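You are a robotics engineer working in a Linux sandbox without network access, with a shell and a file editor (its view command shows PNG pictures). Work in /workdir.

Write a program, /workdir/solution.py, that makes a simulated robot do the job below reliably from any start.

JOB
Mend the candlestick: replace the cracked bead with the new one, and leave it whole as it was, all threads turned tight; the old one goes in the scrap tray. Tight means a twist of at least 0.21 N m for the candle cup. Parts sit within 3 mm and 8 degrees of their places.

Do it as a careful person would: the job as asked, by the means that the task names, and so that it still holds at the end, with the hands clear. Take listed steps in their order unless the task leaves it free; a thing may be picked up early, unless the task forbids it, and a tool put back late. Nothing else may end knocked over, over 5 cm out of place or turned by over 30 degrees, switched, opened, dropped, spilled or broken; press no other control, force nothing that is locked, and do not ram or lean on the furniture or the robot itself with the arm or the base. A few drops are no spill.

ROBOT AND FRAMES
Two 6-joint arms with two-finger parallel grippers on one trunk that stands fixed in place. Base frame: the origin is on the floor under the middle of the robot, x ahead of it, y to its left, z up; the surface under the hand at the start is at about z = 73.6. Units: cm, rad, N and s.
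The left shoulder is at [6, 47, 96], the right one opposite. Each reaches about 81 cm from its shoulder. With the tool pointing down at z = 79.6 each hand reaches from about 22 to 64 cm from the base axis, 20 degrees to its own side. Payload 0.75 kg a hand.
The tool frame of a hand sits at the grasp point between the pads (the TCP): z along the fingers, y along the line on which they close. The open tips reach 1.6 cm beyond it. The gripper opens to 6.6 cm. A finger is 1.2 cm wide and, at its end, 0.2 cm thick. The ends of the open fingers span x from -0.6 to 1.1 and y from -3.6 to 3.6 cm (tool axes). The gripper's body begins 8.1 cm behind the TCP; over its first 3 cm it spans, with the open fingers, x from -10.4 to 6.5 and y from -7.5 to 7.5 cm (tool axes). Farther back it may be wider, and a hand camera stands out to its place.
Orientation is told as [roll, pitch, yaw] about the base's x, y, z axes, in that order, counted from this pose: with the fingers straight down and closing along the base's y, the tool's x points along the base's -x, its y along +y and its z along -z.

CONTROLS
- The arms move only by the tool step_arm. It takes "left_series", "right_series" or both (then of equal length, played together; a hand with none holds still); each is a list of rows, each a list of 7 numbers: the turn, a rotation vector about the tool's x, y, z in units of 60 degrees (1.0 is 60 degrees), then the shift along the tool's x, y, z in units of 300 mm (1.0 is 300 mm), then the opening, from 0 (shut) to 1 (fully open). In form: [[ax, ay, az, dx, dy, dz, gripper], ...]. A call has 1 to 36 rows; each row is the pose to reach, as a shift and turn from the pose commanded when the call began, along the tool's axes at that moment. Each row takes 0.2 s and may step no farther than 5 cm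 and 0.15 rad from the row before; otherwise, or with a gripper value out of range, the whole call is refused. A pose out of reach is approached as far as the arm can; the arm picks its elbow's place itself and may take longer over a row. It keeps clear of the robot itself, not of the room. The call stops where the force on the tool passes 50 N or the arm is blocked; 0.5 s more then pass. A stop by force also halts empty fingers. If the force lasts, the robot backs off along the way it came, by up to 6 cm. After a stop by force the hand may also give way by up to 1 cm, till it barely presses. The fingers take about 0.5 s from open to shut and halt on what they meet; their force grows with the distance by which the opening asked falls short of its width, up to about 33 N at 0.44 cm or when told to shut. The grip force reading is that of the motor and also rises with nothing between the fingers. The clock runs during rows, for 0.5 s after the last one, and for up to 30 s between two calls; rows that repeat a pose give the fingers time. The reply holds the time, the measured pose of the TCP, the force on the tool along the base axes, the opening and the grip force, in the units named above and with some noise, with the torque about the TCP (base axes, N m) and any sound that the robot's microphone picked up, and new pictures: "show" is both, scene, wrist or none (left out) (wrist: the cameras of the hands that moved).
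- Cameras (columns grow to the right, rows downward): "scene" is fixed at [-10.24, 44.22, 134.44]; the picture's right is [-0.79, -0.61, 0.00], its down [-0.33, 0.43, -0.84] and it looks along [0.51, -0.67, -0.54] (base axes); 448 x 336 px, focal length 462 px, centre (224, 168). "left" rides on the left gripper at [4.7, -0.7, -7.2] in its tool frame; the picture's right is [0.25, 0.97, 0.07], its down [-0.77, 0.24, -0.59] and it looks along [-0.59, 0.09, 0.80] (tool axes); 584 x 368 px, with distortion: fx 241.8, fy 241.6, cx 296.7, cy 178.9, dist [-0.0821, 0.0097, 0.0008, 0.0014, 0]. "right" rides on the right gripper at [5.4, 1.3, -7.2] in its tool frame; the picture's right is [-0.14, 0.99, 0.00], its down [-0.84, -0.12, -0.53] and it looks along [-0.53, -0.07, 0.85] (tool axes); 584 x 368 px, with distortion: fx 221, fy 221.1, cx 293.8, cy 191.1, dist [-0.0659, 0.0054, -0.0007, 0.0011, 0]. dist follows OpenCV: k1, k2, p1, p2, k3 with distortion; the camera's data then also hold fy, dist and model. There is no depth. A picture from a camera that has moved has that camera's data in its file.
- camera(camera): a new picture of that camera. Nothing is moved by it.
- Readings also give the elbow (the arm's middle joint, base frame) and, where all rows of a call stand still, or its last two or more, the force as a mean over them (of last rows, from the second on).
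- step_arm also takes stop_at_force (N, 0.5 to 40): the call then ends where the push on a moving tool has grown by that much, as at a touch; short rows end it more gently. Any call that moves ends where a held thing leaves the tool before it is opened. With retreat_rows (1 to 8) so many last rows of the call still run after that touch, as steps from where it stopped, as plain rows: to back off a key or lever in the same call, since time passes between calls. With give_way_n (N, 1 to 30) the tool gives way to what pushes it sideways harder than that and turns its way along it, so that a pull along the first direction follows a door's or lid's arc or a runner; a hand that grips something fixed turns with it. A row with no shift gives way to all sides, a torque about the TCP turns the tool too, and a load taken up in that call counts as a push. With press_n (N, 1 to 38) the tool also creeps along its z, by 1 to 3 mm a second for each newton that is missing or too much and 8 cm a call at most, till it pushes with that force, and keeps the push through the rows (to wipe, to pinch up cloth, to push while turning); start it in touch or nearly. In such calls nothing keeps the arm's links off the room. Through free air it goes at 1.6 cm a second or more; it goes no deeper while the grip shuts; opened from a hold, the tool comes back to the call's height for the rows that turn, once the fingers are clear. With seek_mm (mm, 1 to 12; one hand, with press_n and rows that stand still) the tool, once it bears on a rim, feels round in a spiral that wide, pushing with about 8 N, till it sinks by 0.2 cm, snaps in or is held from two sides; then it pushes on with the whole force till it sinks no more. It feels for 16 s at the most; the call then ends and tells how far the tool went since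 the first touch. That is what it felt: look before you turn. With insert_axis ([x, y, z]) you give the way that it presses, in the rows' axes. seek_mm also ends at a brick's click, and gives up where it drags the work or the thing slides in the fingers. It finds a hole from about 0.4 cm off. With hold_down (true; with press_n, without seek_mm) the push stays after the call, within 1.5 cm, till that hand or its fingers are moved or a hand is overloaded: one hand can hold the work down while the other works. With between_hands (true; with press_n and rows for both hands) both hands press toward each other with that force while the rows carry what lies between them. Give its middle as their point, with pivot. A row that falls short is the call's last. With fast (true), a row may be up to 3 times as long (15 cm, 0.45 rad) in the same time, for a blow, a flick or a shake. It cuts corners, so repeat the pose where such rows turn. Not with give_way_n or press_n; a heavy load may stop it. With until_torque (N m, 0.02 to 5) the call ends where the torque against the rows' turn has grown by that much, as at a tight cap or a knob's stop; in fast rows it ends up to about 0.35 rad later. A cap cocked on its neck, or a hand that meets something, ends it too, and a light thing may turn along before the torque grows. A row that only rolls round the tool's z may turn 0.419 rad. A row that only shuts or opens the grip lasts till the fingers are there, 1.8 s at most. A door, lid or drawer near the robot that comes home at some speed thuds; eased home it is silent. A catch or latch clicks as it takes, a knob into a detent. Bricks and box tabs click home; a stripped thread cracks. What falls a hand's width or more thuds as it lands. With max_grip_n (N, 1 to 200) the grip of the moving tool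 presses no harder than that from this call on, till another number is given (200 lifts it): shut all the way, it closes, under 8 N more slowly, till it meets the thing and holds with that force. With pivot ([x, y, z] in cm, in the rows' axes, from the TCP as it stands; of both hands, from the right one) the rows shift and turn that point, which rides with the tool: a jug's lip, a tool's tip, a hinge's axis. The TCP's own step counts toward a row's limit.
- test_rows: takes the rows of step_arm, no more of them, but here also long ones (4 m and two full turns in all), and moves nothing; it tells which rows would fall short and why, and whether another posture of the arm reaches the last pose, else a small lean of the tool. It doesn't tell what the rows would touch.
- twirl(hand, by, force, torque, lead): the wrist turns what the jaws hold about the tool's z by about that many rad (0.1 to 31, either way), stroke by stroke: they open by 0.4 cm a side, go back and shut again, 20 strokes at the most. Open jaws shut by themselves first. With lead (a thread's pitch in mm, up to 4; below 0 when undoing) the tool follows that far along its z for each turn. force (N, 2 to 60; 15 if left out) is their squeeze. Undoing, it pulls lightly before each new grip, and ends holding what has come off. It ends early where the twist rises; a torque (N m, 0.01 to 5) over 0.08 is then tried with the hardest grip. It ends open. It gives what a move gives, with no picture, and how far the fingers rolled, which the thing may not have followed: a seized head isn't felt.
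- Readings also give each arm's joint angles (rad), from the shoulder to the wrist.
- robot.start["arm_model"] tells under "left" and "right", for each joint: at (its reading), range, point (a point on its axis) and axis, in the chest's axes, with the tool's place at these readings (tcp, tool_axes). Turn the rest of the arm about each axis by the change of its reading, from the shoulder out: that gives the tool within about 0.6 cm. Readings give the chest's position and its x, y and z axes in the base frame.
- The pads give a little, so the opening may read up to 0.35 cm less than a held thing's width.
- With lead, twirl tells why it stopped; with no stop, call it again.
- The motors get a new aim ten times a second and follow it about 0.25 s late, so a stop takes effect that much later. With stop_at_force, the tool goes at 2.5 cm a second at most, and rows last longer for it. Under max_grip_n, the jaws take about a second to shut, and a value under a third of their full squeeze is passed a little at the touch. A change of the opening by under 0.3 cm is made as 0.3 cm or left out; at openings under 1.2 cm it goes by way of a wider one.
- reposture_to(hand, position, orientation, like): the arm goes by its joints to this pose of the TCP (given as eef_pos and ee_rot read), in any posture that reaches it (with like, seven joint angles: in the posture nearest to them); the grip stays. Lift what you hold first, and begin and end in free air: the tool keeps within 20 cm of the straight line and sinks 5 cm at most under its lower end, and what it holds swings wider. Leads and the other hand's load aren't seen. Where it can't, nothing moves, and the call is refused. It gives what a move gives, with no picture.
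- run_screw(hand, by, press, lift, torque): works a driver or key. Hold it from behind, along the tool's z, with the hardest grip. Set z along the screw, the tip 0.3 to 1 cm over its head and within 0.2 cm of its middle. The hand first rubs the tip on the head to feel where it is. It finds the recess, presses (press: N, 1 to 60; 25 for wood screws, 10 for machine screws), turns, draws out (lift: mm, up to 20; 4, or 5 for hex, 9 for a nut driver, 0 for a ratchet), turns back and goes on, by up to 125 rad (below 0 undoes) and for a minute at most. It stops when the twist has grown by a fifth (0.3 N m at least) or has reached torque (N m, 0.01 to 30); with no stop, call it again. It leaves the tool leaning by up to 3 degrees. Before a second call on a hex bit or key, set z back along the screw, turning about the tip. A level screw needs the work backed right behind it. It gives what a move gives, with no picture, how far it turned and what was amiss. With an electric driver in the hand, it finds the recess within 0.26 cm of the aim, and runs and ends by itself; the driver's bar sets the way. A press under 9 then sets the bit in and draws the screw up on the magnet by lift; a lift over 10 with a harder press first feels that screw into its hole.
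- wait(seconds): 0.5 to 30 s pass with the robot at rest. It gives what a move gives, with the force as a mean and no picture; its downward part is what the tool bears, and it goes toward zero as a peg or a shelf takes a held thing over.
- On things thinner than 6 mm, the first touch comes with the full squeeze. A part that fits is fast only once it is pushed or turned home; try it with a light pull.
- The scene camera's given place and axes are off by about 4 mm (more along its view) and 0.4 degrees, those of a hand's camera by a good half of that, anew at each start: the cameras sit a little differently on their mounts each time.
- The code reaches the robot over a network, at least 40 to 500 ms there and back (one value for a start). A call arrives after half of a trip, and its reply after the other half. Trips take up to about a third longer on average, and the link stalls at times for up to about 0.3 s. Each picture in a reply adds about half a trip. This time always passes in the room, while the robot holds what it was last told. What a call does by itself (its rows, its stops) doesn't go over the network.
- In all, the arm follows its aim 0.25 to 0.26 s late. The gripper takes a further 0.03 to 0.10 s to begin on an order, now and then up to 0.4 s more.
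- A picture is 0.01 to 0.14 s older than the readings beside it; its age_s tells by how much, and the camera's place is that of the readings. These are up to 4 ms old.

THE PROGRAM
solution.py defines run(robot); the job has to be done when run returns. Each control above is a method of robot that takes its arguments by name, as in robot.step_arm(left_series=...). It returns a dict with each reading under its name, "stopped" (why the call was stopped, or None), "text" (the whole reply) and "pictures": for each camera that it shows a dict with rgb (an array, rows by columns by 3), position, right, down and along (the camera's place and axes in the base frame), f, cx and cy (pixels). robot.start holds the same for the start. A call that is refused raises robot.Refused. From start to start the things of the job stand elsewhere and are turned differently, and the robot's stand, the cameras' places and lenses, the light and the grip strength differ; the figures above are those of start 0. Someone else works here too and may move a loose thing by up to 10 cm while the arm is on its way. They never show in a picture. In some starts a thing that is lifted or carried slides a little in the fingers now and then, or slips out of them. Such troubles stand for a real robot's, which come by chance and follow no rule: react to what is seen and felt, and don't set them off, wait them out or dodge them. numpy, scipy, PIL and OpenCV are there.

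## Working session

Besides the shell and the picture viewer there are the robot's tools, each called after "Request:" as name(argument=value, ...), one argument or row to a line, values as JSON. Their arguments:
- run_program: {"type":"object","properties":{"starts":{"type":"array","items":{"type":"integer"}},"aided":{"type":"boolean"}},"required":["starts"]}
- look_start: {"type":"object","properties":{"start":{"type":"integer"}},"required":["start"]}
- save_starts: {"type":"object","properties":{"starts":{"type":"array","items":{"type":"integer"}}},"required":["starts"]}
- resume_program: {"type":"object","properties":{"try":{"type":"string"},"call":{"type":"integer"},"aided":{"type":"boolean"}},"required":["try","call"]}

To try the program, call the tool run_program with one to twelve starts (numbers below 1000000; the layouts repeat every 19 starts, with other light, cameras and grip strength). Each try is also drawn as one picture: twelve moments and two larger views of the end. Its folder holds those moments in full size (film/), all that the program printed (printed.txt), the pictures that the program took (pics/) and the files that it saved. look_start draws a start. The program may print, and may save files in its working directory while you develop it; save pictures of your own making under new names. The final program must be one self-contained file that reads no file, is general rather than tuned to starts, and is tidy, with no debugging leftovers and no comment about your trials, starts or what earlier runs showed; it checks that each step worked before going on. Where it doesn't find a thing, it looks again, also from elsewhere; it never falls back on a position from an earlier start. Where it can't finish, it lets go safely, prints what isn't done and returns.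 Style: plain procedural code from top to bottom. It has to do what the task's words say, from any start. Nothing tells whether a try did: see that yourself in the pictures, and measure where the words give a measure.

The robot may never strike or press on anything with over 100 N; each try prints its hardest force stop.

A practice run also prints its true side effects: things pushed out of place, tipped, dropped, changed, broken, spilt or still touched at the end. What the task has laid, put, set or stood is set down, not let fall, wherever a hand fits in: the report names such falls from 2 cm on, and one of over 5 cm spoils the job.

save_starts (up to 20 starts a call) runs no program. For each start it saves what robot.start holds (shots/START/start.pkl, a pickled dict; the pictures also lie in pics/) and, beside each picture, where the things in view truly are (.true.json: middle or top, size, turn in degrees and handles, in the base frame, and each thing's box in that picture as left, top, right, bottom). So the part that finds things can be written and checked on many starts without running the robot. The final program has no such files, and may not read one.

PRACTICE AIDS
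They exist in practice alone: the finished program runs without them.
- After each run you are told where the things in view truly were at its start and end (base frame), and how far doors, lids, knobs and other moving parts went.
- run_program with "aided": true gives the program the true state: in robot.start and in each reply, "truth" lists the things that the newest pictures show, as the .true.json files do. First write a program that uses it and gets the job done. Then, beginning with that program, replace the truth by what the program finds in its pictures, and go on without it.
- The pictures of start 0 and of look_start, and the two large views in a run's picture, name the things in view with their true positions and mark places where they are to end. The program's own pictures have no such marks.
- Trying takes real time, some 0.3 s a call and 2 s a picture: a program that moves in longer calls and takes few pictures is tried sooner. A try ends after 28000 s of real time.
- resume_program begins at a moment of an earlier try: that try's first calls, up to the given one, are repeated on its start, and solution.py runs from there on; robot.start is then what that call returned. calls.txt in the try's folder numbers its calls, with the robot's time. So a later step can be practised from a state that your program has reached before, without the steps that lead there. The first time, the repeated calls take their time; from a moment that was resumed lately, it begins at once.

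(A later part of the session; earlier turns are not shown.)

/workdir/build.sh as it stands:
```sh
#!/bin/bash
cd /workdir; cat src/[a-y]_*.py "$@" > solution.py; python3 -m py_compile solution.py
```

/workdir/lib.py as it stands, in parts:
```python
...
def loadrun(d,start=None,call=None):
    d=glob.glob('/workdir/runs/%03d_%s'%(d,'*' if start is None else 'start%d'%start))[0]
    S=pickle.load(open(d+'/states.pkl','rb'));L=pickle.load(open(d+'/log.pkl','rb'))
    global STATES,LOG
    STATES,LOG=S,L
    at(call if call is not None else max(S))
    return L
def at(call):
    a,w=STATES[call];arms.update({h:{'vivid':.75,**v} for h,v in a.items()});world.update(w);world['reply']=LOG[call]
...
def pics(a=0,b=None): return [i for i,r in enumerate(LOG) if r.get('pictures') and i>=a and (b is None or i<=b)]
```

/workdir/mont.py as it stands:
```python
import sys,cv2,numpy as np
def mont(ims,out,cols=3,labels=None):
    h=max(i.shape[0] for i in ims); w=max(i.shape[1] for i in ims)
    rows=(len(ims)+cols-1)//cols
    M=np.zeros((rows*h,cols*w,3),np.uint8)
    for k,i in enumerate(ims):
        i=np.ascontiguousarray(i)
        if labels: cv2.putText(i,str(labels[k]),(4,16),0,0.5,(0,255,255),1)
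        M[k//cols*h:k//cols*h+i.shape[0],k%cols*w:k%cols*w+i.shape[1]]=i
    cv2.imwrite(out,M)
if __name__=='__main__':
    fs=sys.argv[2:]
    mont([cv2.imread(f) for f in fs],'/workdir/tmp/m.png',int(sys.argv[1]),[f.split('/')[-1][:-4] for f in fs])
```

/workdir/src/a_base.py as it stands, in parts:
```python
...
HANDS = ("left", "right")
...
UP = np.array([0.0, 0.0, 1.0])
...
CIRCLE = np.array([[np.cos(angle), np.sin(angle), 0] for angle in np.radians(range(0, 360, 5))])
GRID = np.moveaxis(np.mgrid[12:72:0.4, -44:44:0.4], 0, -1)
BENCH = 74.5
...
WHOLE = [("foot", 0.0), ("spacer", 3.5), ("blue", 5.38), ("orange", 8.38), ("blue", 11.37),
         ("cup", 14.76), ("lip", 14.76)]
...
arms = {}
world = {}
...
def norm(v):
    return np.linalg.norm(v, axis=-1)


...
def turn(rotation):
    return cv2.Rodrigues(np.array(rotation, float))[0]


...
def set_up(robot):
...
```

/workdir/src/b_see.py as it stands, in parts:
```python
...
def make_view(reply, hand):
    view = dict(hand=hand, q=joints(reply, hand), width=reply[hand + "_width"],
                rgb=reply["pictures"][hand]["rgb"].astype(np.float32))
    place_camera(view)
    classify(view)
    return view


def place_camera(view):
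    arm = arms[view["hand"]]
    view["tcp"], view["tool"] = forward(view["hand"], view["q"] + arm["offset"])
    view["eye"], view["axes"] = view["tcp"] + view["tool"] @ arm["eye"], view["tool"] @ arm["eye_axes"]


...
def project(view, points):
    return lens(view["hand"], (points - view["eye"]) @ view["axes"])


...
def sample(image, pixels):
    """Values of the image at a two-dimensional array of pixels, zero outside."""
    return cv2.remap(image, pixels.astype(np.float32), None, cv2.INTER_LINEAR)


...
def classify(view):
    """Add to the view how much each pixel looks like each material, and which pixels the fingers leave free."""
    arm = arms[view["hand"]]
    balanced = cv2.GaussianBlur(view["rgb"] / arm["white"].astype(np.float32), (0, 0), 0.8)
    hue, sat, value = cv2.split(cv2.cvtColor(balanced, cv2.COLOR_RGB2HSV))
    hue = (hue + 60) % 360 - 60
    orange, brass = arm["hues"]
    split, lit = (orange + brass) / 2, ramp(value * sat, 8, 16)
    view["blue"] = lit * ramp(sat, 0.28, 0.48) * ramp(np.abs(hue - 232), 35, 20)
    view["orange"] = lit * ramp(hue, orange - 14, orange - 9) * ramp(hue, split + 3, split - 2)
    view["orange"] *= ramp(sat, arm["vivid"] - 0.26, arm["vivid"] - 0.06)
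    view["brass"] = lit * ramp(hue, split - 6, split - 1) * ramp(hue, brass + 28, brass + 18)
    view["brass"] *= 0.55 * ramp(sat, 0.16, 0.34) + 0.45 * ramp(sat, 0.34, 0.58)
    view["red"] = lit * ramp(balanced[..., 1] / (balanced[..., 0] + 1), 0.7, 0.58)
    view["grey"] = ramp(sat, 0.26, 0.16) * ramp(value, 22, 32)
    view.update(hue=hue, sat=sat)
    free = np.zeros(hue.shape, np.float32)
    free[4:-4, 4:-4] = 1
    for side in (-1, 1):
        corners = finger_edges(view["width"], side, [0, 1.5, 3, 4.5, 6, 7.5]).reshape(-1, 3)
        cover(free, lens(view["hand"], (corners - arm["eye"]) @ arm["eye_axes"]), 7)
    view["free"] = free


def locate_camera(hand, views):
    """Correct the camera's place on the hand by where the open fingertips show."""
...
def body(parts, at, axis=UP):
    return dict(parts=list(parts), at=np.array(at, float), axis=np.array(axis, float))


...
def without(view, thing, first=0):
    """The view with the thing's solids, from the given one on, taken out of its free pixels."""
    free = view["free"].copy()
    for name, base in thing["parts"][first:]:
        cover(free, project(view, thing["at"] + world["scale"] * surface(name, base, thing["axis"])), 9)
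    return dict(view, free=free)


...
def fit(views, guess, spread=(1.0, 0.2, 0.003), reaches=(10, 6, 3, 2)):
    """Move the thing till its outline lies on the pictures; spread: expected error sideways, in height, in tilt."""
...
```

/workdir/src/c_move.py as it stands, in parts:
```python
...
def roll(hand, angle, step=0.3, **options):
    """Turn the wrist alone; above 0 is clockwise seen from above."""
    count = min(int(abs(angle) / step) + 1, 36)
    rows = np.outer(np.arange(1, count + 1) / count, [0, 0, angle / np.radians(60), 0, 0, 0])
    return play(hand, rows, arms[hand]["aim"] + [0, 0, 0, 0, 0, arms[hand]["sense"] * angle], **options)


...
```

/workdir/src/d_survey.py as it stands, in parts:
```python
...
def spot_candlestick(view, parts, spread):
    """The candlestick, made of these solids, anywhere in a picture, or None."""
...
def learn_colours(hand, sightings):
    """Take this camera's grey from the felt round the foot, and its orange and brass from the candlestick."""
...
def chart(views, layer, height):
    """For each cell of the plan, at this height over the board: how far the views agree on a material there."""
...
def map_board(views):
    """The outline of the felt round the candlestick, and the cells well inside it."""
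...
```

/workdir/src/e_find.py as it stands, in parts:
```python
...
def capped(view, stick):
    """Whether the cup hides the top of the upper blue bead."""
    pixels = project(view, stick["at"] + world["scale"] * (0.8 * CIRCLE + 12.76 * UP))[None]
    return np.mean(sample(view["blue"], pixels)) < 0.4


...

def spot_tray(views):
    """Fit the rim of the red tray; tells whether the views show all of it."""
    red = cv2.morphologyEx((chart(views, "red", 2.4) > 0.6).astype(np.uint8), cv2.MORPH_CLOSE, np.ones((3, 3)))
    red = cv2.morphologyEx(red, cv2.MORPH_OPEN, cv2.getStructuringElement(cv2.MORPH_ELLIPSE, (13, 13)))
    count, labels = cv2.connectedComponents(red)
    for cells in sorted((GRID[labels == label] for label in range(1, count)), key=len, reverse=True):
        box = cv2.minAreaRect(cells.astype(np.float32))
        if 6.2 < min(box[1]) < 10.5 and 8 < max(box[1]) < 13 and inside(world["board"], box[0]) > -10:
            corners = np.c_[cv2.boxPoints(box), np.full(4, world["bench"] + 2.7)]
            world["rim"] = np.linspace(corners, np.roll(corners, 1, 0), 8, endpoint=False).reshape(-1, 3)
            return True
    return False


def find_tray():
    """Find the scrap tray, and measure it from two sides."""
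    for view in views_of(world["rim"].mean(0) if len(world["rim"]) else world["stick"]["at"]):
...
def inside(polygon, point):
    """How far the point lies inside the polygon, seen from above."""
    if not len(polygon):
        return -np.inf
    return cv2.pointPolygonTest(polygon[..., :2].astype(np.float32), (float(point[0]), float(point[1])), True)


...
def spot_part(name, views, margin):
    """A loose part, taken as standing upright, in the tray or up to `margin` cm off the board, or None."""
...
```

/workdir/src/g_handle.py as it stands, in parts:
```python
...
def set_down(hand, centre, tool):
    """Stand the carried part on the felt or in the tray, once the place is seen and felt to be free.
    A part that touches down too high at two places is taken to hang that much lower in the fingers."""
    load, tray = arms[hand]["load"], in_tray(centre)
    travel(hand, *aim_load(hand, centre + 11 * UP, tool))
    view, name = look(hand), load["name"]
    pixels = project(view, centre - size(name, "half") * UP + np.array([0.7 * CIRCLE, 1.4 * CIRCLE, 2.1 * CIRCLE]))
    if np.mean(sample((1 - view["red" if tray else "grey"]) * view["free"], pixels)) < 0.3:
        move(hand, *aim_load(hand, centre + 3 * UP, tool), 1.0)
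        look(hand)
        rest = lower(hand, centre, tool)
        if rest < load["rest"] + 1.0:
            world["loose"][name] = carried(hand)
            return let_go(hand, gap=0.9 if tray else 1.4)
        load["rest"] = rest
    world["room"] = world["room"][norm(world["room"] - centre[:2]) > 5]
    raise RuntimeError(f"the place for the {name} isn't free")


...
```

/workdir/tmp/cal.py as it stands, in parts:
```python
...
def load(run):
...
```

View /workdir/tmp/a.png

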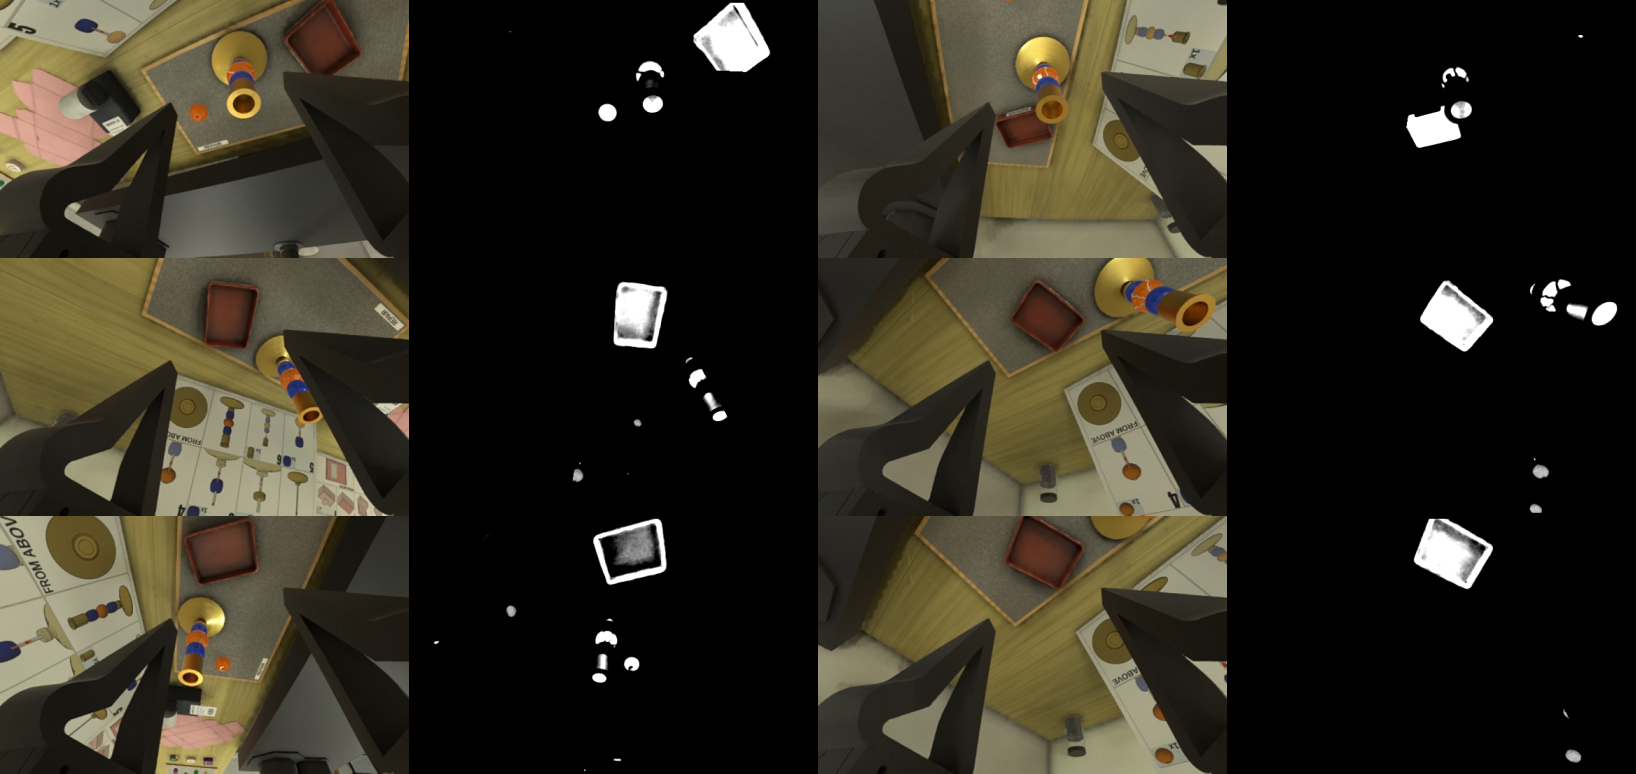

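```bash
cd /workdir && ls runs | cut -c1-3 | uniq -c | tr '\n' ' '; cat > tmp/v.py <<'E'
from lib import *
import lib,os
out=[]
for d in sorted(glob.glob('runs/01[4-8]_*')+glob.glob('runs/02[023]_*')):
    if not os.path.exists(d+'/states.pkl'): continue
    try: L=loadrun(int(d[5:8]),int(d[14:]))
    except Exception as e: continue
    C=[c for c in pics(20,60) if 'find_tray' in L[c]['stack']][:3]
    if len(C)<3: continue
    at(C[-1]+1)
    if not len(world.get('rim',[])): continue
    out.append((d,lib.STATES[C[-1]+1],[{k:v for k,v in L[c].items()} for c in C]))
pickle.dump(out,open('tmp/tray.pkl','wb'));print(len(out))
E
python3 tmp/v.py; cat > tmp/v.py <<'E'
from lib import *
seen=set()
for d,(a,w),R in pickle.load(open('tmp/tray.pkl','rb'))[::-1]:
    if d[14:] in seen: continue
    seen.add(d[14:])
    arms.update({h:{'vivid':.75,**v} for h,v in a.items()});world.update(w)
    V=[make_view(r,list(r['pictures'])[0]) for r in R]
    ins=np.array([[inside(world['rim'][:4],p) for p in row] for row in GRID]);bo=np.array([[inside(world['board'],p) for p in row] for row in GRID])
    def g(m,z,v):
        px=project(v,np.c_[GRID[m],np.full(m.sum(),world['bench']+z)])[None];ok=sample(without(v,world['stick'])['free'],px)>.99
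        return sample(v['hue'],px)[ok],sample(v['sat'],px)[ok]
    T=[g(ins>0.7,2.4,v) for v in V];T=[t for t in T if len(t[0])>20];W=np.hstack([g((bo<-3)&(bo>-6)&(ins<-3)&(GRID[...,0]>25),0,v) for v in V])
    print(d[14:].rjust(4),int(d[14:])%19,'tray hue %3.0f..%3.0f sat>%.2f'%(min(np.percentile(t[0],5) for t in T),max(np.percentile(t[0],95) for t in T),min(np.percentile(t[1],10) for t in T)),'| wood hue %3.0f/%3.0f sat %.2f'%(np.percentile(W[0],10),np.median(W[0]),np.median(W[1])),'| %.0f'%arms[V[0]['hand']]['hues'][0])
E
python3 tmp/v.py | sort -k2 -n
```

```text
      1 002       3 003       1 004       1 005       1 006       1 007       1 008       1 009       1 010       1 011       1 012       8 013       8 014       1 015       1 016       1 017      10 018       1 019       8 020       2 021      12 022      12 023 50
  38 0 tray hue -16.. -8 sat>0.40 | wood hue  32/ 34 sat 0.44 | 22
 114 0 tray hue   4.. 10 sat>0.40 | wood hue  47/ 48 sat 0.42 | 16
   1 1 tray hue -13.. -8 sat>0.47 | wood hue  40/ 42 sat 0.49 | 28
  20 1 tray hue   1..  7 sat>0.45 | wood hue  25/ 26 sat 0.34 | 22
  39 1 tray hue   3..  9 sat>0.59 | wood hue  32/ 34 sat 0.47 | 24
 115 1 tray hue -10.. -5 sat>0.48 | wood hue  20/ 22 sat 0.35 | 19
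   2 2 tray hue   6.. 11 sat>0.51 | wood hue  46/ 47 sat 0.55 | 21
  40 2 tray hue  -3..  7 sat>0.35 | wood hue  49/ 51 sat 0.28 | 24
 116 2 tray hue  -2..  5 sat>0.38 | wood hue  25/ 27 sat 0.28 | 22
  22 3 tray hue -18..-13 sat>0.40 | wood hue  26/ 28 sat 0.31 | 15
 117 3 tray hue  -7..  0 sat>0.40 | wood hue  24/ 25 sat 0.38 | 32
 136 3 tray hue   4.. 12 sat>0.43 | wood hue  49/ 51 sat 0.31 | 21
   4 4 tray hue  -4..  5 sat>0.32 | wood hue  44/ 46 sat 0.49 | 17
  23 4 tray hue -16.. -7 sat>0.40 | wood hue  37/ 42 sat 0.43 | 27
 118 4 tray hue  -2..  4 sat>0.40 | wood hue  44/ 46 sat 0.47 | 20
 137 4 tray hue -15.. -8 sat>0.34 | wood hue  26/ 28 sat 0.33 | 19
  43 5 tray hue -20.. -9 sat>0.37 | wood hue  21/ 22 sat 0.28 | 27
 119 5 tray hue -22..-10 sat>0.40 | wood hue  26/ 27 sat 0.23 | 18
   6 6 tray hue  -2..  3 sat>0.43 | wood hue  27/ 28 sat 0.39 | 19
  44 6 tray hue -23..-15 sat>0.46 | wood hue  30/ 32 sat 0.35 | 24
 120 6 tray hue -15..-10 sat>0.50 | wood hue  32/ 34 sat 0.25 | 17
   7 7 tray hue -23..-11 sat>0.35 | wood hue   3/  6 sat 0.21 | 25
  45 7 tray hue -21.. -8 sat>0.41 | wood hue  41/ 42 sat 0.43 | 26
 121 7 tray hue   0..  8 sat>0.41 | wood hue  42/ 44 sat 0.41 | 27
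  27 8 tray hue  -9.. -2 sat>0.50 | wood hue   9/ 10 sat 0.20 | 21
  46 8 tray hue   2..  8 sat>0.49 | wood hue  36/ 37 sat 0.30 | 31
 122 8 tray hue   2..  7 sat>0.52 | wood hue  49/ 51 sat 0.43 | 26
 141 8 tray hue  -2..  4 sat>0.46 | wood hue  46/ 47 sat 0.38 | 26
 160 8 tray hue -15.. -9 sat>0.55 | wood hue  40/ 41 sat 0.51 | 26
   9 9 tray hue   2..  8 sat>0.40 | wood hue  34/ 35 sat 0.27 | 26
  28 9 tray hue  -1..  6 sat>0.43 | wood hue  46/ 48 sat 0.34 | 24
 123 9 tray hue -10.. -3 sat>0.50 | wood hue   8/ 10 sat 0.24 | 23
  29 10 tray hue -18..-10 sat>0.42 | wood hue  12/ 14 sat 0.22 | 14
 124 10 tray hue  -9..  2 sat>0.37 | wood hue  25/ 26 sat 0.33 | 31
  49 11 tray hue -23..-14 sat>0.35 | wood hue  46/ 48 sat 0.56 | 26
 125 11 tray hue -14.. -4 sat>0.38 | wood hue  39/ 40 sat 0.33 | 19
  31 12 tray hue  -9.. -1 sat>0.37 | wood hue  20/ 21 sat 0.37 | 29
 126 12 tray hue  -2..  7 sat>0.37 | wood hue  26/ 28 sat 0.36 | 20
  13 13 tray hue   3.. 11 sat>0.38 | wood hue  34/ 35 sat 0.40 | 27
 127 13 tray hue -16.. -9 sat>0.43 | wood hue  33/ 35 sat 0.34 | 25
  33 14 tray hue -18.. -9 sat>0.37 | wood hue  47/ 49 sat 0.30 | 24
 128 14 tray hue   3.. 15 sat>0.29 | wood hue  49/ 50 sat 0.39 | 25
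  34 15 tray hue -18.. -8 sat>0.35 | wood hue  13/ 15 sat 0.26 | 20
 129 15 tray hue -17.. -4 sat>0.36 | wood hue  17/ 19 sat 0.39 | 25
  16 16 tray hue -13..  4 sat>0.34 | wood hue  46/ 48 sat 0.43 | 24
 130 16 tray hue  -8..  1 sat>0.34 | wood hue  23/ 25 sat 0.30 | 22
  36 17 tray hue  -6..  1 sat>0.41 | wood hue  34/ 35 sat 0.30 | 20
 131 17 tray hue -17.. -8 sat>0.41 | wood hue  27/ 30 sat 0.37 | 24
 132 18 tray hue  -4..  6 sat>0.41 | wood hue  12/ 14 sat 0.26 | 21
```

```bash
cd /workdir && cat > tmp/e.py <<'E'
from tmp.ed import *
sub('b_see.py','(balanced[..., 0] + 1), 0.7, 0.58)','(balanced[..., 0] + 1), 0.88, 0.48)')
fn('e_find.py','spot_tray','''def spot_tray(views):
    """Fit the rim of the red tray, whose floor may shine pale; tells whether the views show all of it."""
    redness = chart(views, "red", 2.4)
    for level in (0.6, 0.45, 0.75):
        red = cv2.morphologyEx((redness > level).astype(np.uint8), cv2.MORPH_CLOSE, np.ones((3, 3)))
        cv2.drawContours(red, cv2.findContours(red, cv2.RETR_EXTERNAL, cv2.CHAIN_APPROX_NONE)[0], -1, 1, cv2.FILLED)
        red = cv2.morphologyEx(red, cv2.MORPH_OPEN, cv2.getStructuringElement(cv2.MORPH_ELLIPSE, (13, 13)))
        count, labels = cv2.connectedComponents(red)
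        for cells in sorted((GRID[labels == label] for label in range(1, count)), key=len, reverse=True):
            box = cv2.minAreaRect(cells.astype(np.float32))
            if 6.2 < min(box[1]) < 10.5 and 8 < max(box[1]) < 13 and inside(world["board"], box[0]) > -10:
                corners = np.c_[cv2.boxPoints(box), np.full(4, world["bench"] + 2.7)]
                world["rim"] = np.linspace(corners, np.roll(corners, 1, 0), 8, endpoint=False).reshape(-1, 3)
                return True
    return False
''')
sub('g_handle.py','''    if np.mean(sample((1 - view["red" if tray else "grey"]) * view["free"], pixels)) < 0.3:''','''    taken = view["red"] < 0.15 if tray else view["grey"] < 0.5
    if np.mean(sample(taken * view["free"], pixels)) < 0.3:''')
E
python3 tmp/e.py; cat > tmp/v.py <<'E'
from lib import *
seen=set();E=[]
for d,(a,w),R in pickle.load(open('tmp/tray.pkl','rb'))[::-1]:
    if d[14:] in seen: continue
    seen.add(d[14:])
    arms.update({h:{'vivid':.75,**v} for h,v in a.items()});world.update(w);c=w['rim'].mean(0)
    V=[make_view(r,list(r['pictures'])[0]) for r in R];o=[]
    for vs in (V[:1],V[1:]):
        ok=spot_tray(vs);r=world['rim'];o+=[ok,norm(r.mean(0)-c),*sorted([norm(r[0]-r[1]),norm(r[1]-r[2])])]
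    E.append(o)
    if not(o[0] and o[4]) or o[5]>.3 or d[14:]=='128':print(d,np.array(o))
E=np.array(E);print(E.min(0),E.mean(0),E.max(0))
E
python3 tmp/v.py; ls shots/0 shots/0/pics; cat shots/0/pics/*right.true.json | head -c 900
```

```text
runs/023_start128 [ 1.    0.12  7.8  10.47  1.    0.19  7.84 10.37]
runs/014_start4 [ 1.    0.45  8.59 10.55  1.    0.52  8.41 10.55]
[1.   0.   7.2  9.05 1.   0.   7.2  9.05] [ 1.    0.17  8.14 10.08  1.    0.08  8.13  9.94] [ 1.    0.45  9.05 10.89  1.    0.52  8.85 10.8 ]
shots/0:
pics
start.pkl

shots/0/pics:
000_left.json
000_left.png
000_left.true.json
000_right.json
000_right.png
000_right.true.json
000_scene.json
000_scene.png
000_scene.true.json
{"time_s": 0.0, "things": [{"name": "candlestick foot", "centre": [38.2, -2.8, 81.2], "size": [9.8, 9.8, 13.5], "yaw": -94.0, "tilt": 0, "foot_top_z": [74.4, 88.0], "box": [383, 78, 452, 147]}, {"name": "brass spacer", "centre": [38.2, -2.8, 77.9], "size": [2.5, 2.5, 1.0], "yaw": -94.0, "tilt": 0, "foot_top_z": [77.4, 78.4], "box": [417, 108, 432, 127]}, {"name": "large blue bead", "centre": [38.2, -2.8, 79.7], "size": [3.1, 3.1, 2.7], "yaw": -94.0, "tilt": 0, "foot_top_z": [78.3, 81.1], "box": [420, 108, 444, 133]}, {"name": "new bead", "centre": [33.7, 9.5, 76.0], "size": [3.9, 3.9, 3.1], "yaw": -90.0, "tilt": 0, "foot_top_z": [74.4, 77.6], "box": [495, 63, 530, 97]}, {"name": "large blue bead", "centre": [38.2, -2.8, 85.6], "size": [3.1, 3.1, 2.7], "yaw": -94.0, "tilt": 0, "foot_top_z": [84.2, 87.0], "box": [444, 117, 478, 148]}, {"name": "candle cup", "centre": [38.2, -2.8, 88.9], "s
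```

Request:
save_starts(
  starts=[1000,1001,1002,1003,1004,1005,1006,1007,1008,1009,1010,1011,1012,1013,1014,1015,1016,1017,1018,1019],
)

```text
shots/1000: start.pkl, pics/000_scene.true.json, pics/000_right.true.json, pics/000_left.true.json
shots/1001: start.pkl, pics/000_scene.true.json, pics/000_right.true.json, pics/000_left.true.json
shots/1002: start.pkl, pics/000_scene.true.json, pics/000_right.true.json, pics/000_left.true.json
shots/1003: start.pkl, pics/000_scene.true.json, pics/000_right.true.json, pics/000_left.true.json
shots/1004: start.pkl, pics/000_scene.true.json, pics/000_right.true.json, pics/000_left.true.json
shots/1005: start.pkl, pics/000_scene.true.json, pics/000_right.true.json, pics/000_left.true.json
shots/1006: start.pkl, pics/000_scene.true.json, pics/000_right.true.json, pics/000_left.true.json
shots/1007: start.pkl, pics/000_scene.true.json, pics/000_right.true.json, pics/000_left.true.json
shots/1008: start.pkl, pics/000_scene.true.json, pics/000_right.true.json, pics/000_left.true.json
shots/1009: start.pkl, pics/000_scene.true.json, pics/000_right.true.json, pics/000_left.true.json
shots/1010: start.pkl, pics/000_scene.true.json, pics/000_right.true.json, pics/000_left.true.json
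shots/1011: start.pkl, pics/000_scene.true.json, pics/000_right.true.json, pics/000_left.true.json
shots/1012: start.pkl, pics/000_scene.true.json, pics/000_right.true.json, pics/000_left.true.json
shots/1013: start.pkl, pics/000_scene.true.json, pics/000_right.true.json, pics/000_left.true.json
shots/1014: start.pkl, pics/000_scene.true.json, pics/000_right.true.json, pics/000_left.true.json
shots/1015: start.pkl, pics/000_scene.true.json, pics/000_right.true.json, pics/000_left.true.json
shots/1016: start.pkl, pics/000_scene.true.json, pics/000_right.true.json, pics/000_left.true.json
shots/1017: start.pkl, pics/000_scene.true.json, pics/000_right.true.json, pics/000_left.true.json
shots/1018: start.pkl, pics/000_scene.true.json, pics/000_right.true.json, pics/000_left.true.json
shots/1019: start.pkl, pics/000_scene.true.json, pics/000_right.true.json, pics/000_left.true.json
```

Request:
save_starts(
  starts=[1020,1021,1022,1023,1024,1025,1026,1027,1028,1029,1030,1031,1032,1033,1034,1035,1036,1037,1038,1039],
)

```text
shots/1020: start.pkl, pics/000_scene.true.json, pics/000_right.true.json, pics/000_left.true.json
shots/1021: start.pkl, pics/000_scene.true.json, pics/000_right.true.json, pics/000_left.true.json
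shots/1022: start.pkl, pics/000_scene.true.json, pics/000_right.true.json, pics/000_left.true.json
shots/1023: start.pkl, pics/000_scene.true.json, pics/000_right.true.json, pics/000_left.true.json
shots/1024: start.pkl, pics/000_scene.true.json, pics/000_right.true.json, pics/000_left.true.json
shots/1025: start.pkl, pics/000_scene.true.json, pics/000_right.true.json, pics/000_left.true.json
shots/1026: start.pkl, pics/000_scene.true.json, pics/000_right.true.json, pics/000_left.true.json
shots/1027: start.pkl, pics/000_scene.true.json, pics/000_right.true.json, pics/000_left.true.json
shots/1028: start.pkl, pics/000_scene.true.json, pics/000_right.true.json, pics/000_left.true.json
shots/1029: start.pkl, pics/000_scene.true.json, pics/000_right.true.json, pics/000_left.true.json
shots/1030: start.pkl, pics/000_scene.true.json, pics/000_right.true.json, pics/000_left.true.json
shots/1031: start.pkl, pics/000_scene.true.json, pics/000_right.true.json, pics/000_left.true.json
shots/1032: start.pkl, pics/000_scene.true.json, pics/000_right.true.json, pics/000_left.true.json
shots/1033: start.pkl, pics/000_scene.true.json, pics/000_right.true.json, pics/000_left.true.json
shots/1034: start.pkl, pics/000_scene.true.json, pics/000_right.true.json, pics/000_left.true.json
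shots/1035: start.pkl, pics/000_scene.true.json, pics/000_right.true.json, pics/000_left.true.json
shots/1036: start.pkl, pics/000_scene.true.json, pics/000_right.true.json, pics/000_left.true.json
shots/1037: start.pkl, pics/000_scene.true.json, pics/000_right.true.json, pics/000_left.true.json
shots/1038: start.pkl, pics/000_scene.true.json, pics/000_right.true.json, pics/000_left.true.json
shots/1039: start.pkl, pics/000_scene.true.json, pics/000_right.true.json, pics/000_left.true.json
```

Request:
save_starts(
  starts=[1040,1041,1042,1043,1044,1045,1046,1047,1048,1049,1050,1051,1052,1053,1054,1055,1056,1057,1058,1059],
)

```text
shots/1040: start.pkl, pics/000_scene.true.json, pics/000_right.true.json, pics/000_left.true.json
shots/1041: start.pkl, pics/000_scene.true.json, pics/000_right.true.json, pics/000_left.true.json
shots/1042: start.pkl, pics/000_scene.true.json, pics/000_right.true.json, pics/000_left.true.json
shots/1043: start.pkl, pics/000_scene.true.json, pics/000_right.true.json, pics/000_left.true.json
shots/1044: start.pkl, pics/000_scene.true.json, pics/000_right.true.json, pics/000_left.true.json
shots/1045: start.pkl, pics/000_scene.true.json, pics/000_right.true.json, pics/000_left.true.json
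shots/1046: start.pkl, pics/000_scene.true.json, pics/000_right.true.json, pics/000_left.true.json
shots/1047: start.pkl, pics/000_scene.true.json, pics/000_right.true.json, pics/000_left.true.json
shots/1048: start.pkl, pics/000_scene.true.json, pics/000_right.true.json, pics/000_left.true.json
shots/1049: start.pkl, pics/000_scene.true.json, pics/000_right.true.json, pics/000_left.true.json
shots/1050: start.pkl, pics/000_scene.true.json, pics/000_right.true.json, pics/000_left.true.json
shots/1051: start.pkl, pics/000_scene.true.json, pics/000_right.true.json, pics/000_left.true.json
shots/1052: start.pkl, pics/000_scene.true.json, pics/000_right.true.json, pics/000_left.true.json
shots/1053: start.pkl, pics/000_scene.true.json, pics/000_right.true.json, pics/000_left.true.json
shots/1054: start.pkl, pics/000_scene.true.json, pics/000_right.true.json, pics/000_left.true.json
shots/1055: start.pkl, pics/000_scene.true.json, pics/000_right.true.json, pics/000_left.true.json
shots/1056: start.pkl, pics/000_scene.true.json, pics/000_right.true.json, pics/000_left.true.json
shots/1057: start.pkl, pics/000_scene.true.json, pics/000_right.true.json, pics/000_left.true.json
shots/1058: start.pkl, pics/000_scene.true.json, pics/000_right.true.json, pics/000_left.true.json
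shots/1059: start.pkl, pics/000_scene.true.json, pics/000_right.true.json, pics/000_left.true.json
```

Request:
save_starts(
  starts=[1060,1061,1062,1063,1064,1065,1066,1067,1068,1069,1070,1071,1072,1073,1074,1075,1076,1077,1078,1079],
)

```text
shots/1060: start.pkl, pics/000_scene.true.json, pics/000_right.true.json, pics/000_left.true.json
shots/1061: start.pkl, pics/000_scene.true.json, pics/000_right.true.json, pics/000_left.true.json
shots/1062: start.pkl, pics/000_scene.true.json, pics/000_right.true.json, pics/000_left.true.json
shots/1063: start.pkl, pics/000_scene.true.json, pics/000_right.true.json, pics/000_left.true.json
shots/1064: start.pkl, pics/000_scene.true.json, pics/000_right.true.json, pics/000_left.true.json
shots/1065: start.pkl, pics/000_scene.true.json, pics/000_right.true.json, pics/000_left.true.json
shots/1066: start.pkl, pics/000_scene.true.json, pics/000_right.true.json, pics/000_left.true.json
shots/1067: start.pkl, pics/000_scene.true.json, pics/000_right.true.json, pics/000_left.true.json
shots/1068: start.pkl, pics/000_scene.true.json, pics/000_right.true.json, pics/000_left.true.json
shots/1069: start.pkl, pics/000_scene.true.json, pics/000_right.true.json, pics/000_left.true.json
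shots/1070: start.pkl, pics/000_scene.true.json, pics/000_right.true.json, pics/000_left.true.json
shots/1071: start.pkl, pics/000_scene.true.json, pics/000_right.true.json, pics/000_left.true.json
shots/1072: start.pkl, pics/000_scene.true.json, pics/000_right.true.json, pics/000_left.true.json
shots/1073: start.pkl, pics/000_scene.true.json, pics/000_right.true.json, pics/000_left.true.json
shots/1074: start.pkl, pics/000_scene.true.json, pics/000_right.true.json, pics/000_left.true.json
shots/1075: start.pkl, pics/000_scene.true.json, pics/000_right.true.json, pics/000_left.true.json
shots/1076: start.pkl, pics/000_scene.true.json, pics/000_right.true.json, pics/000_left.true.json
shots/1077: start.pkl, pics/000_scene.true.json, pics/000_right.true.json, pics/000_left.true.json
shots/1078: start.pkl, pics/000_scene.true.json, pics/000_right.true.json, pics/000_left.true.json
shots/1079: start.pkl, pics/000_scene.true.json, pics/000_right.true.json, pics/000_left.true.json
```

Request:
save_starts(
  starts=[1080,1081,1082,1083,1084,1085,1086,1087,1088,1089,1090,1091,1092,1093,1094,1095,1096,1097,1098,1099],
)

```text
shots/1080: start.pkl, pics/000_scene.true.json, pics/000_right.true.json, pics/000_left.true.json
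shots/1081: start.pkl, pics/000_scene.true.json, pics/000_right.true.json, pics/000_left.true.json
shots/1082: start.pkl, pics/000_scene.true.json, pics/000_right.true.json, pics/000_left.true.json
shots/1083: start.pkl, pics/000_scene.true.json, pics/000_right.true.json, pics/000_left.true.json
shots/1084: start.pkl, pics/000_scene.true.json, pics/000_right.true.json, pics/000_left.true.json
shots/1085: start.pkl, pics/000_scene.true.json, pics/000_right.true.json, pics/000_left.true.json
shots/1086: start.pkl, pics/000_scene.true.json, pics/000_right.true.json, pics/000_left.true.json
shots/1087: start.pkl, pics/000_scene.true.json, pics/000_right.true.json, pics/000_left.true.json
shots/1088: start.pkl, pics/000_scene.true.json, pics/000_right.true.json, pics/000_left.true.json
shots/1089: start.pkl, pics/000_scene.true.json, pics/000_right.true.json, pics/000_left.true.json
shots/1090: start.pkl, pics/000_scene.true.json, pics/000_right.true.json, pics/000_left.true.json
shots/1091: start.pkl, pics/000_scene.true.json, pics/000_right.true.json, pics/000_left.true.json
shots/1092: start.pkl, pics/000_scene.true.json, pics/000_right.true.json, pics/000_left.true.json
shots/1093: start.pkl, pics/000_scene.true.json, pics/000_right.true.json, pics/000_left.true.json
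shots/1094: start.pkl, pics/000_scene.true.json, pics/000_right.true.json, pics/000_left.true.json
shots/1095: start.pkl, pics/000_scene.true.json, pics/000_right.true.json, pics/000_left.true.json
shots/1096: start.pkl, pics/000_scene.true.json, pics/000_right.true.json, pics/000_left.true.json
shots/1097: start.pkl, pics/000_scene.true.json, pics/000_right.true.json, pics/000_left.true.json
shots/1098: start.pkl, pics/000_scene.true.json, pics/000_right.true.json, pics/000_left.true.json
shots/1099: start.pkl, pics/000_scene.true.json, pics/000_right.true.json, pics/000_left.true.json
```

Request:
save_starts(
  starts=[1100,1101,1102,1103,1104,1105,1106,1107,1108,1109,1110,1111,1112,1113,1114,1115,1116,1117,1118,1119],
)

```text
shots/1100: start.pkl, pics/000_scene.true.json, pics/000_right.true.json, pics/000_left.true.json
shots/1101: start.pkl, pics/000_scene.true.json, pics/000_right.true.json, pics/000_left.true.json
shots/1102: start.pkl, pics/000_scene.true.json, pics/000_right.true.json, pics/000_left.true.json
shots/1103: start.pkl, pics/000_scene.true.json, pics/000_right.true.json, pics/000_left.true.json
shots/1104: start.pkl, pics/000_scene.true.json, pics/000_right.true.json, pics/000_left.true.json
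shots/1105: start.pkl, pics/000_scene.true.json, pics/000_right.true.json, pics/000_left.true.json
shots/1106: start.pkl, pics/000_scene.true.json, pics/000_right.true.json, pics/000_left.true.json
shots/1107: start.pkl, pics/000_scene.true.json, pics/000_right.true.json, pics/000_left.true.json
shots/1108: start.pkl, pics/000_scene.true.json, pics/000_right.true.json, pics/000_left.true.json
shots/1109: start.pkl, pics/000_scene.true.json, pics/000_right.true.json, pics/000_left.true.json
shots/1110: start.pkl, pics/000_scene.true.json, pics/000_right.true.json, pics/000_left.true.json
shots/1111: start.pkl, pics/000_scene.true.json, pics/000_right.true.json, pics/000_left.true.json
shots/1112: start.pkl, pics/000_scene.true.json, pics/000_right.true.json, pics/000_left.true.json
shots/1113: start.pkl, pics/000_scene.true.json, pics/000_right.true.json, pics/000_left.true.json
shots/1114: start.pkl, pics/000_scene.true.json, pics/000_right.true.json, pics/000_left.true.json
shots/1115: start.pkl, pics/000_scene.true.json, pics/000_right.true.json, pics/000_left.true.json
shots/1116: start.pkl, pics/000_scene.true.json, pics/000_right.true.json, pics/000_left.true.json
shots/1117: start.pkl, pics/000_scene.true.json, pics/000_right.true.json, pics/000_left.true.json
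shots/1118: start.pkl, pics/000_scene.true.json, pics/000_right.true.json, pics/000_left.true.json
shots/1119: start.pkl, pics/000_scene.true.json, pics/000_right.true.json, pics/000_left.true.json
```

Request:
save_starts(
  starts=[1120,1121,1122,1123,1124,1125,1126,1127,1128,1129,1130,1131,1132,1133,1134,1135,1136,1137,1138,1139],
)

```text
shots/1120: start.pkl, pics/000_scene.true.json, pics/000_right.true.json, pics/000_left.true.json
shots/1121: start.pkl, pics/000_scene.true.json, pics/000_right.true.json, pics/000_left.true.json
shots/1122: start.pkl, pics/000_scene.true.json, pics/000_right.true.json, pics/000_left.true.json
shots/1123: start.pkl, pics/000_scene.true.json, pics/000_right.true.json, pics/000_left.true.json
shots/1124: start.pkl, pics/000_scene.true.json, pics/000_right.true.json, pics/000_left.true.json
shots/1125: start.pkl, pics/000_scene.true.json, pics/000_right.true.json, pics/000_left.true.json
shots/1126: start.pkl, pics/000_scene.true.json, pics/000_right.true.json, pics/000_left.true.json
shots/1127: start.pkl, pics/000_scene.true.json, pics/000_right.true.json, pics/000_left.true.json
shots/1128: start.pkl, pics/000_scene.true.json, pics/000_right.true.json, pics/000_left.true.json
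shots/1129: start.pkl, pics/000_scene.true.json, pics/000_right.true.json, pics/000_left.true.json
shots/1130: start.pkl, pics/000_scene.true.json, pics/000_right.true.json, pics/000_left.true.json
shots/1131: start.pkl, pics/000_scene.true.json, pics/000_right.true.json, pics/000_left.true.json
shots/1132: start.pkl, pics/000_scene.true.json, pics/000_right.true.json, pics/000_left.true.json
shots/1133: start.pkl, pics/000_scene.true.json, pics/000_right.true.json, pics/000_left.true.json
shots/1134: start.pkl, pics/000_scene.true.json, pics/000_right.true.json, pics/000_left.true.json
shots/1135: start.pkl, pics/000_scene.true.json, pics/000_right.true.json, pics/000_left.true.json
shots/1136: start.pkl, pics/000_scene.true.json, pics/000_right.true.json, pics/000_left.true.json
shots/1137: start.pkl, pics/000_scene.true.json, pics/000_right.true.json, pics/000_left.true.json
shots/1138: start.pkl, pics/000_scene.true.json, pics/000_right.true.json, pics/000_left.true.json
shots/1139: start.pkl, pics/000_scene.true.json, pics/000_right.true.json, pics/000_left.true.json
```

Request:
save_starts(
  starts=[1140,1141,1142,1143,1144,1145,1146,1147,1148,1149,1150,1151,1152,1153,1154,1155,1156,1157,1158,1159],
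)

```text
shots/1140: start.pkl, pics/000_scene.true.json, pics/000_right.true.json, pics/000_left.true.json
shots/1141: start.pkl, pics/000_scene.true.json, pics/000_right.true.json, pics/000_left.true.json
shots/1142: start.pkl, pics/000_scene.true.json, pics/000_right.true.json, pics/000_left.true.json
shots/1143: start.pkl, pics/000_scene.true.json, pics/000_right.true.json, pics/000_left.true.json
shots/1144: start.pkl, pics/000_scene.true.json, pics/000_right.true.json, pics/000_left.true.json
shots/1145: start.pkl, pics/000_scene.true.json, pics/000_right.true.json, pics/000_left.true.json
shots/1146: start.pkl, pics/000_scene.true.json, pics/000_right.true.json, pics/000_left.true.json
shots/1147: start.pkl, pics/000_scene.true.json, pics/000_right.true.json, pics/000_left.true.json
shots/1148: start.pkl, pics/000_scene.true.json, pics/000_right.true.json, pics/000_left.true.json
shots/1149: start.pkl, pics/000_scene.true.json, pics/000_right.true.json, pics/000_left.true.json
shots/1150: start.pkl, pics/000_scene.true.json, pics/000_right.true.json, pics/000_left.true.json
shots/1151: start.pkl, pics/000_scene.true.json, pics/000_right.true.json, pics/000_left.true.json
shots/1152: start.pkl, pics/000_scene.true.json, pics/000_right.true.json, pics/000_left.true.json
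shots/1153: start.pkl, pics/000_scene.true.json, pics/000_right.true.json, pics/000_left.true.json
shots/1154: start.pkl, pics/000_scene.true.json, pics/000_right.true.json, pics/000_left.true.json
shots/1155: start.pkl, pics/000_scene.true.json, pics/000_right.true.json, pics/000_left.true.json
shots/1156: start.pkl, pics/000_scene.true.json, pics/000_right.true.json, pics/000_left.true.json
shots/1157: start.pkl, pics/000_scene.true.json, pics/000_right.true.json, pics/000_left.true.json
shots/1158: start.pkl, pics/000_scene.true.json, pics/000_right.true.json, pics/000_left.true.json
shots/1159: start.pkl, pics/000_scene.true.json, pics/000_right.true.json, pics/000_left.true.json
```

```bash
cd /workdir && cat > tmp/sh.py <<'E'
from lib import *
import json,types
R=[]
for s in range(int(sys.argv[1]),int(sys.argv[2])):
    st=pickle.load(open(f'shots/{s}/start.pkl','rb'));set_up(types.SimpleNamespace(start=st))
    T={}
    for c in('scene','left','right'):
        for t in json.load(open(f'shots/{s}/pics/000_{c}.true.json'))['things']: T[t['name']]=t
    f=T['candlestick foot'];base=np.r_[f['centre'][:2],f['foot_top_z'][0]];sc=(T['candle cup']['centre'][2]-base[2])/14.76
    assert abs((T['cracked bead']['centre'][2]-base[2])/sc-8.38)<.3
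    for arm in arms.values(): arm.update(white=np.array([1.05, 1.02, 0.93]), hues=(25.0, 43.0), vivid=0.72,offset=np.zeros(6), shift=np.zeros(3))
    for h in HANDS:
        world.update(scale=.96,bench=BENCH,rim=np.zeros((0,3)),loose={})
        v=make_view(st,h)
        vis=lambda p,r:sample(v['free'],project(v,p+r*CIRCLE)[None]).mean()
        if min(vis(base,6),vis(base+9*UP,3),vis(base+14*UP,3))<.9: continue
        locate_camera(h,[v]);place_camera(v);classify(v)
        k=spot_candlestick(v,WHOLE,(3,3,.08))
        if not k: print(s,h,'NO STICK');continue
        learn_colours(h,[(v,k)]);world['scale']=sc;m0=k['match'];k=fit([v],k,(3,3,.08),(5,3,2))
        Q=turn(np.cross(k['axis'],UP));v['eye']=base+Q@(v['eye']-k['at']);v['axes']=Q@v['axes']
        world.update(stick=body(WHOLE,base),bench=base[2]);map_board([v])
        v2=without(v,world['stick'],1);vis=lambda p,r:sample(v2['free'],project(v,p+r*CIRCLE)[None]).mean()
        tr=np.array(T['scrap tray'].get('centre',[0,0,0])) if 'scrap tray' in T else np.zeros(3);tray=np.nan;bead=np.nan
        if vis(tr,8)>.97: tray=norm((world['rim'].mean(0)-tr)[:2]) if spot_tray([v]) else 99
        nb=np.array(T['new bead']['centre']) if 'new bead' in T else np.zeros(3)
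        if vis(nb,3.5)>.97:
            b=spot_part('new bead',[v],25);bead=b['match'] if b and norm(b['at']-nb)<3 else 0
        r=[m0,k['match'],k['matches'][0],*k['matches'][3:],*arms[h]['hues'],arms[h]['vivid'],tray,bead,len(world['room']),capped(v,world['stick'])];R.append(r)
        if m0<.55 or k['match']<.72 or tray>2.5 or bead<.6 or k['matches'][4]<.45 or not r[-1] or r[8]-r[7]<9: print(s,h,np.array(r))
R=np.array(R,float);print(len(R),np.sum(~np.isnan(R),0))
for p in(0,2,50,98,100):print(np.nanpercentile(R,p,axis=0))
E
python3 tmp/sh.py 1000 1160
```

```text
1033 right [  0.91   0.91   0.97   0.79   0.85   0.7    0.92  29.19  36.33   0.72    nan    nan 661.     1.  ]
1041 left [   0.88    0.9     0.97    0.67    0.8     0.64    0.93   30.75   39.21    0.6      nan    0.85 1101.      1.  ]
1112 right [   0.88    0.88    0.96    0.79    0.      0.      0.91   20.79   44.93    0.56     nan    0.85 1968.      1.  ]
1132 right [  0.9    0.92   0.96   0.86   0.82   0.9    0.69  25.87  34.3    0.67    nan   0.85 367.     1.  ]
64 [64 64 64 64 64 64 64 64 64 64 18 27 64 64]
[ 0.57  0.8   0.88  0.66  0.    0.    0.    9.68 33.01  0.55  0.1   0.81  0.    1.  ]
[ 0.71  0.82  0.89  0.68  0.67  0.    0.02 15.11 33.21  0.55  0.11  0.81 55.02  1.  ]
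[  0.91   0.93   0.97   0.83   0.85   0.9    0.92  24.13  41.86   0.69   0.46   0.85 490.     1.  ]
[   0.96    0.96    0.98    0.92    0.93    0.95    0.95   30.95   47.68    0.78    1.59    0.88 1609.88    1.  ]
[   0.96    0.96    0.98    0.93    0.94    0.95    0.95   31.67   49.13    0.78    1.61    0.88 1968.      1.  ]
```

```bash
cd /workdir && cat > tmp/sh2.py <<'E'
from lib import *
import json
R=[]
for s in range(1000,1160):
    st=pickle.load(open(f'shots/{s}/start.pkl','rb'))
    h='left' if s%19 in(1,6,9,16) else 'right'
    T={}
    for t in json.load(open(f'shots/{s}/pics/000_{h}.true.json'))['things']:
        if 'box' in t:T[t['name']]=t
    rgb=st['pictures'][h]['rgb'].astype(np.float32);hsv=cv2.cvtColor(cv2.GaussianBlur(rgb,(0,0),.8)/np.float32([1.05,1.02,.93]),cv2.COLOR_RGB2HSV);hsv[...,0]=(hsv[...,0]+60)%360-60
    def box(n,f,sel=lambda p:p[:,1]>.3):
        if n not in T: return [np.nan]*3
        l,t,r,b=T[n]['box'];w,hh=(r-l)*(1-f)/2,(b-t)*(1-f)/2;p=hsv[max(int(t+hh),0):int(b-hh),max(int(l+w),0):int(r-w)].reshape(-1,3);p=p[sel(p)&(p[:,2]>45)]
        return np.median(p,0) if len(p)>15 else [np.nan]*3
    o=box('new bead',.5,lambda p:(p[:,1]>.42)&(p[:,0]<50))
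    if np.isnan(o[0]):o=box('cracked bead',.8,lambda p:(p[:,1]>.5)&(p[:,0]<36))
    g=rgb.mean(2);noise=np.median(np.abs(g-cv2.medianBlur(g,3)).ravel()[::7]+np.abs(g-cv2.blur(g,(3,3))).ravel()[::7]);sharp=np.percentile(np.abs(cv2.Laplacian(cv2.GaussianBlur(g,(0,0),.7),-1)),99.5)/g.mean()
    R.append([s,*o,*box('candlestick foot',.7,lambda p:(p[:,1]>.3)&(p[:,0]<70)&(p[:,0]>28)),*box('large blue bead',1,lambda p:(p[:,1]>.25)&(p[:,0]>180)),np.percentile(g,75),noise,sharp,*(rgb.mean((0,1))/g.mean())[[0,2]]])
R=np.array(R)
for i,n in enumerate('oh os ov bh bs bv uh us uv bright noise sharp r b'.split(),1):
    k=[j for j in np.argsort(R[:,i]) if not np.isnan(R[j,i])]
    print(n,len(k),*['%d:%.2f'%(R[j,0],R[j,i]) for j in k[:3]],'.. %.2f ..'%R[k[len(k)//2],i],*['%d:%.2f'%(R[j,0],R[j,i]) for j in k[-3:]])
E
python3 tmp/sh2.py
```

```text
oh 151 1152:12.50 1007:13.65 1142:13.92 .. 24.74 .. 1022:33.23 1031:35.93 1076:43.29
os 151 1031:0.43 1071:0.44 1030:0.56 .. 0.82 .. 1034:0.94 1081:0.95 1123:0.96
ov 151 1072:105.22 1030:106.07 1144:120.76 .. 157.91 .. 1142:212.40 1087:232.14 1081:240.64
bh 157 1153:31.04 1152:31.28 1017:31.90 .. 41.08 .. 1025:52.63 1125:53.42 1138:55.00
bs 157 1134:0.45 1089:0.48 1018:0.48 .. 0.64 .. 1047:0.79 1039:0.81 1155:0.83
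bv 157 1054:98.88 1093:103.51 1124:106.21 .. 141.77 .. 1100:193.52 1081:210.05 1008:216.70
uh 135 1066:225.41 1049:225.50 1020:225.93 .. 233.71 .. 1121:245.17 1122:245.46 1092:251.13
us 135 1121:0.35 1092:0.36 1111:0.39 .. 0.61 .. 1085:0.75 1147:0.76 1020:0.79
uv 135 1092:64.08 1069:66.37 1025:67.53 .. 109.76 .. 1076:152.26 1087:153.95 1081:182.70
bright 160 1086:84.33 1063:86.00 1069:86.00 .. 116.67 .. 1088:158.67 1008:161.67 1087:162.00
noise 160 1059:0.67 1128:0.74 1033:0.74 .. 1.44 .. 1086:2.59 1005:2.78 1054:2.93
sharp 160 1107:0.17 1110:0.18 1101:0.18 .. 0.38 .. 1130:0.62 1016:0.64 1142:0.64
r 160 1134:1.06 1035:1.08 1018:1.08 .. 1.16 .. 1070:1.24 1094:1.26 1069:1.32
b 160 1069:0.69 1063:0.73 1109:0.74 .. 0.82 .. 1036:0.90 1035:0.93 1134:0.94
```

```bash
cd /workdir && ./build.sh exp/log.py
```

```text
(no output)
```

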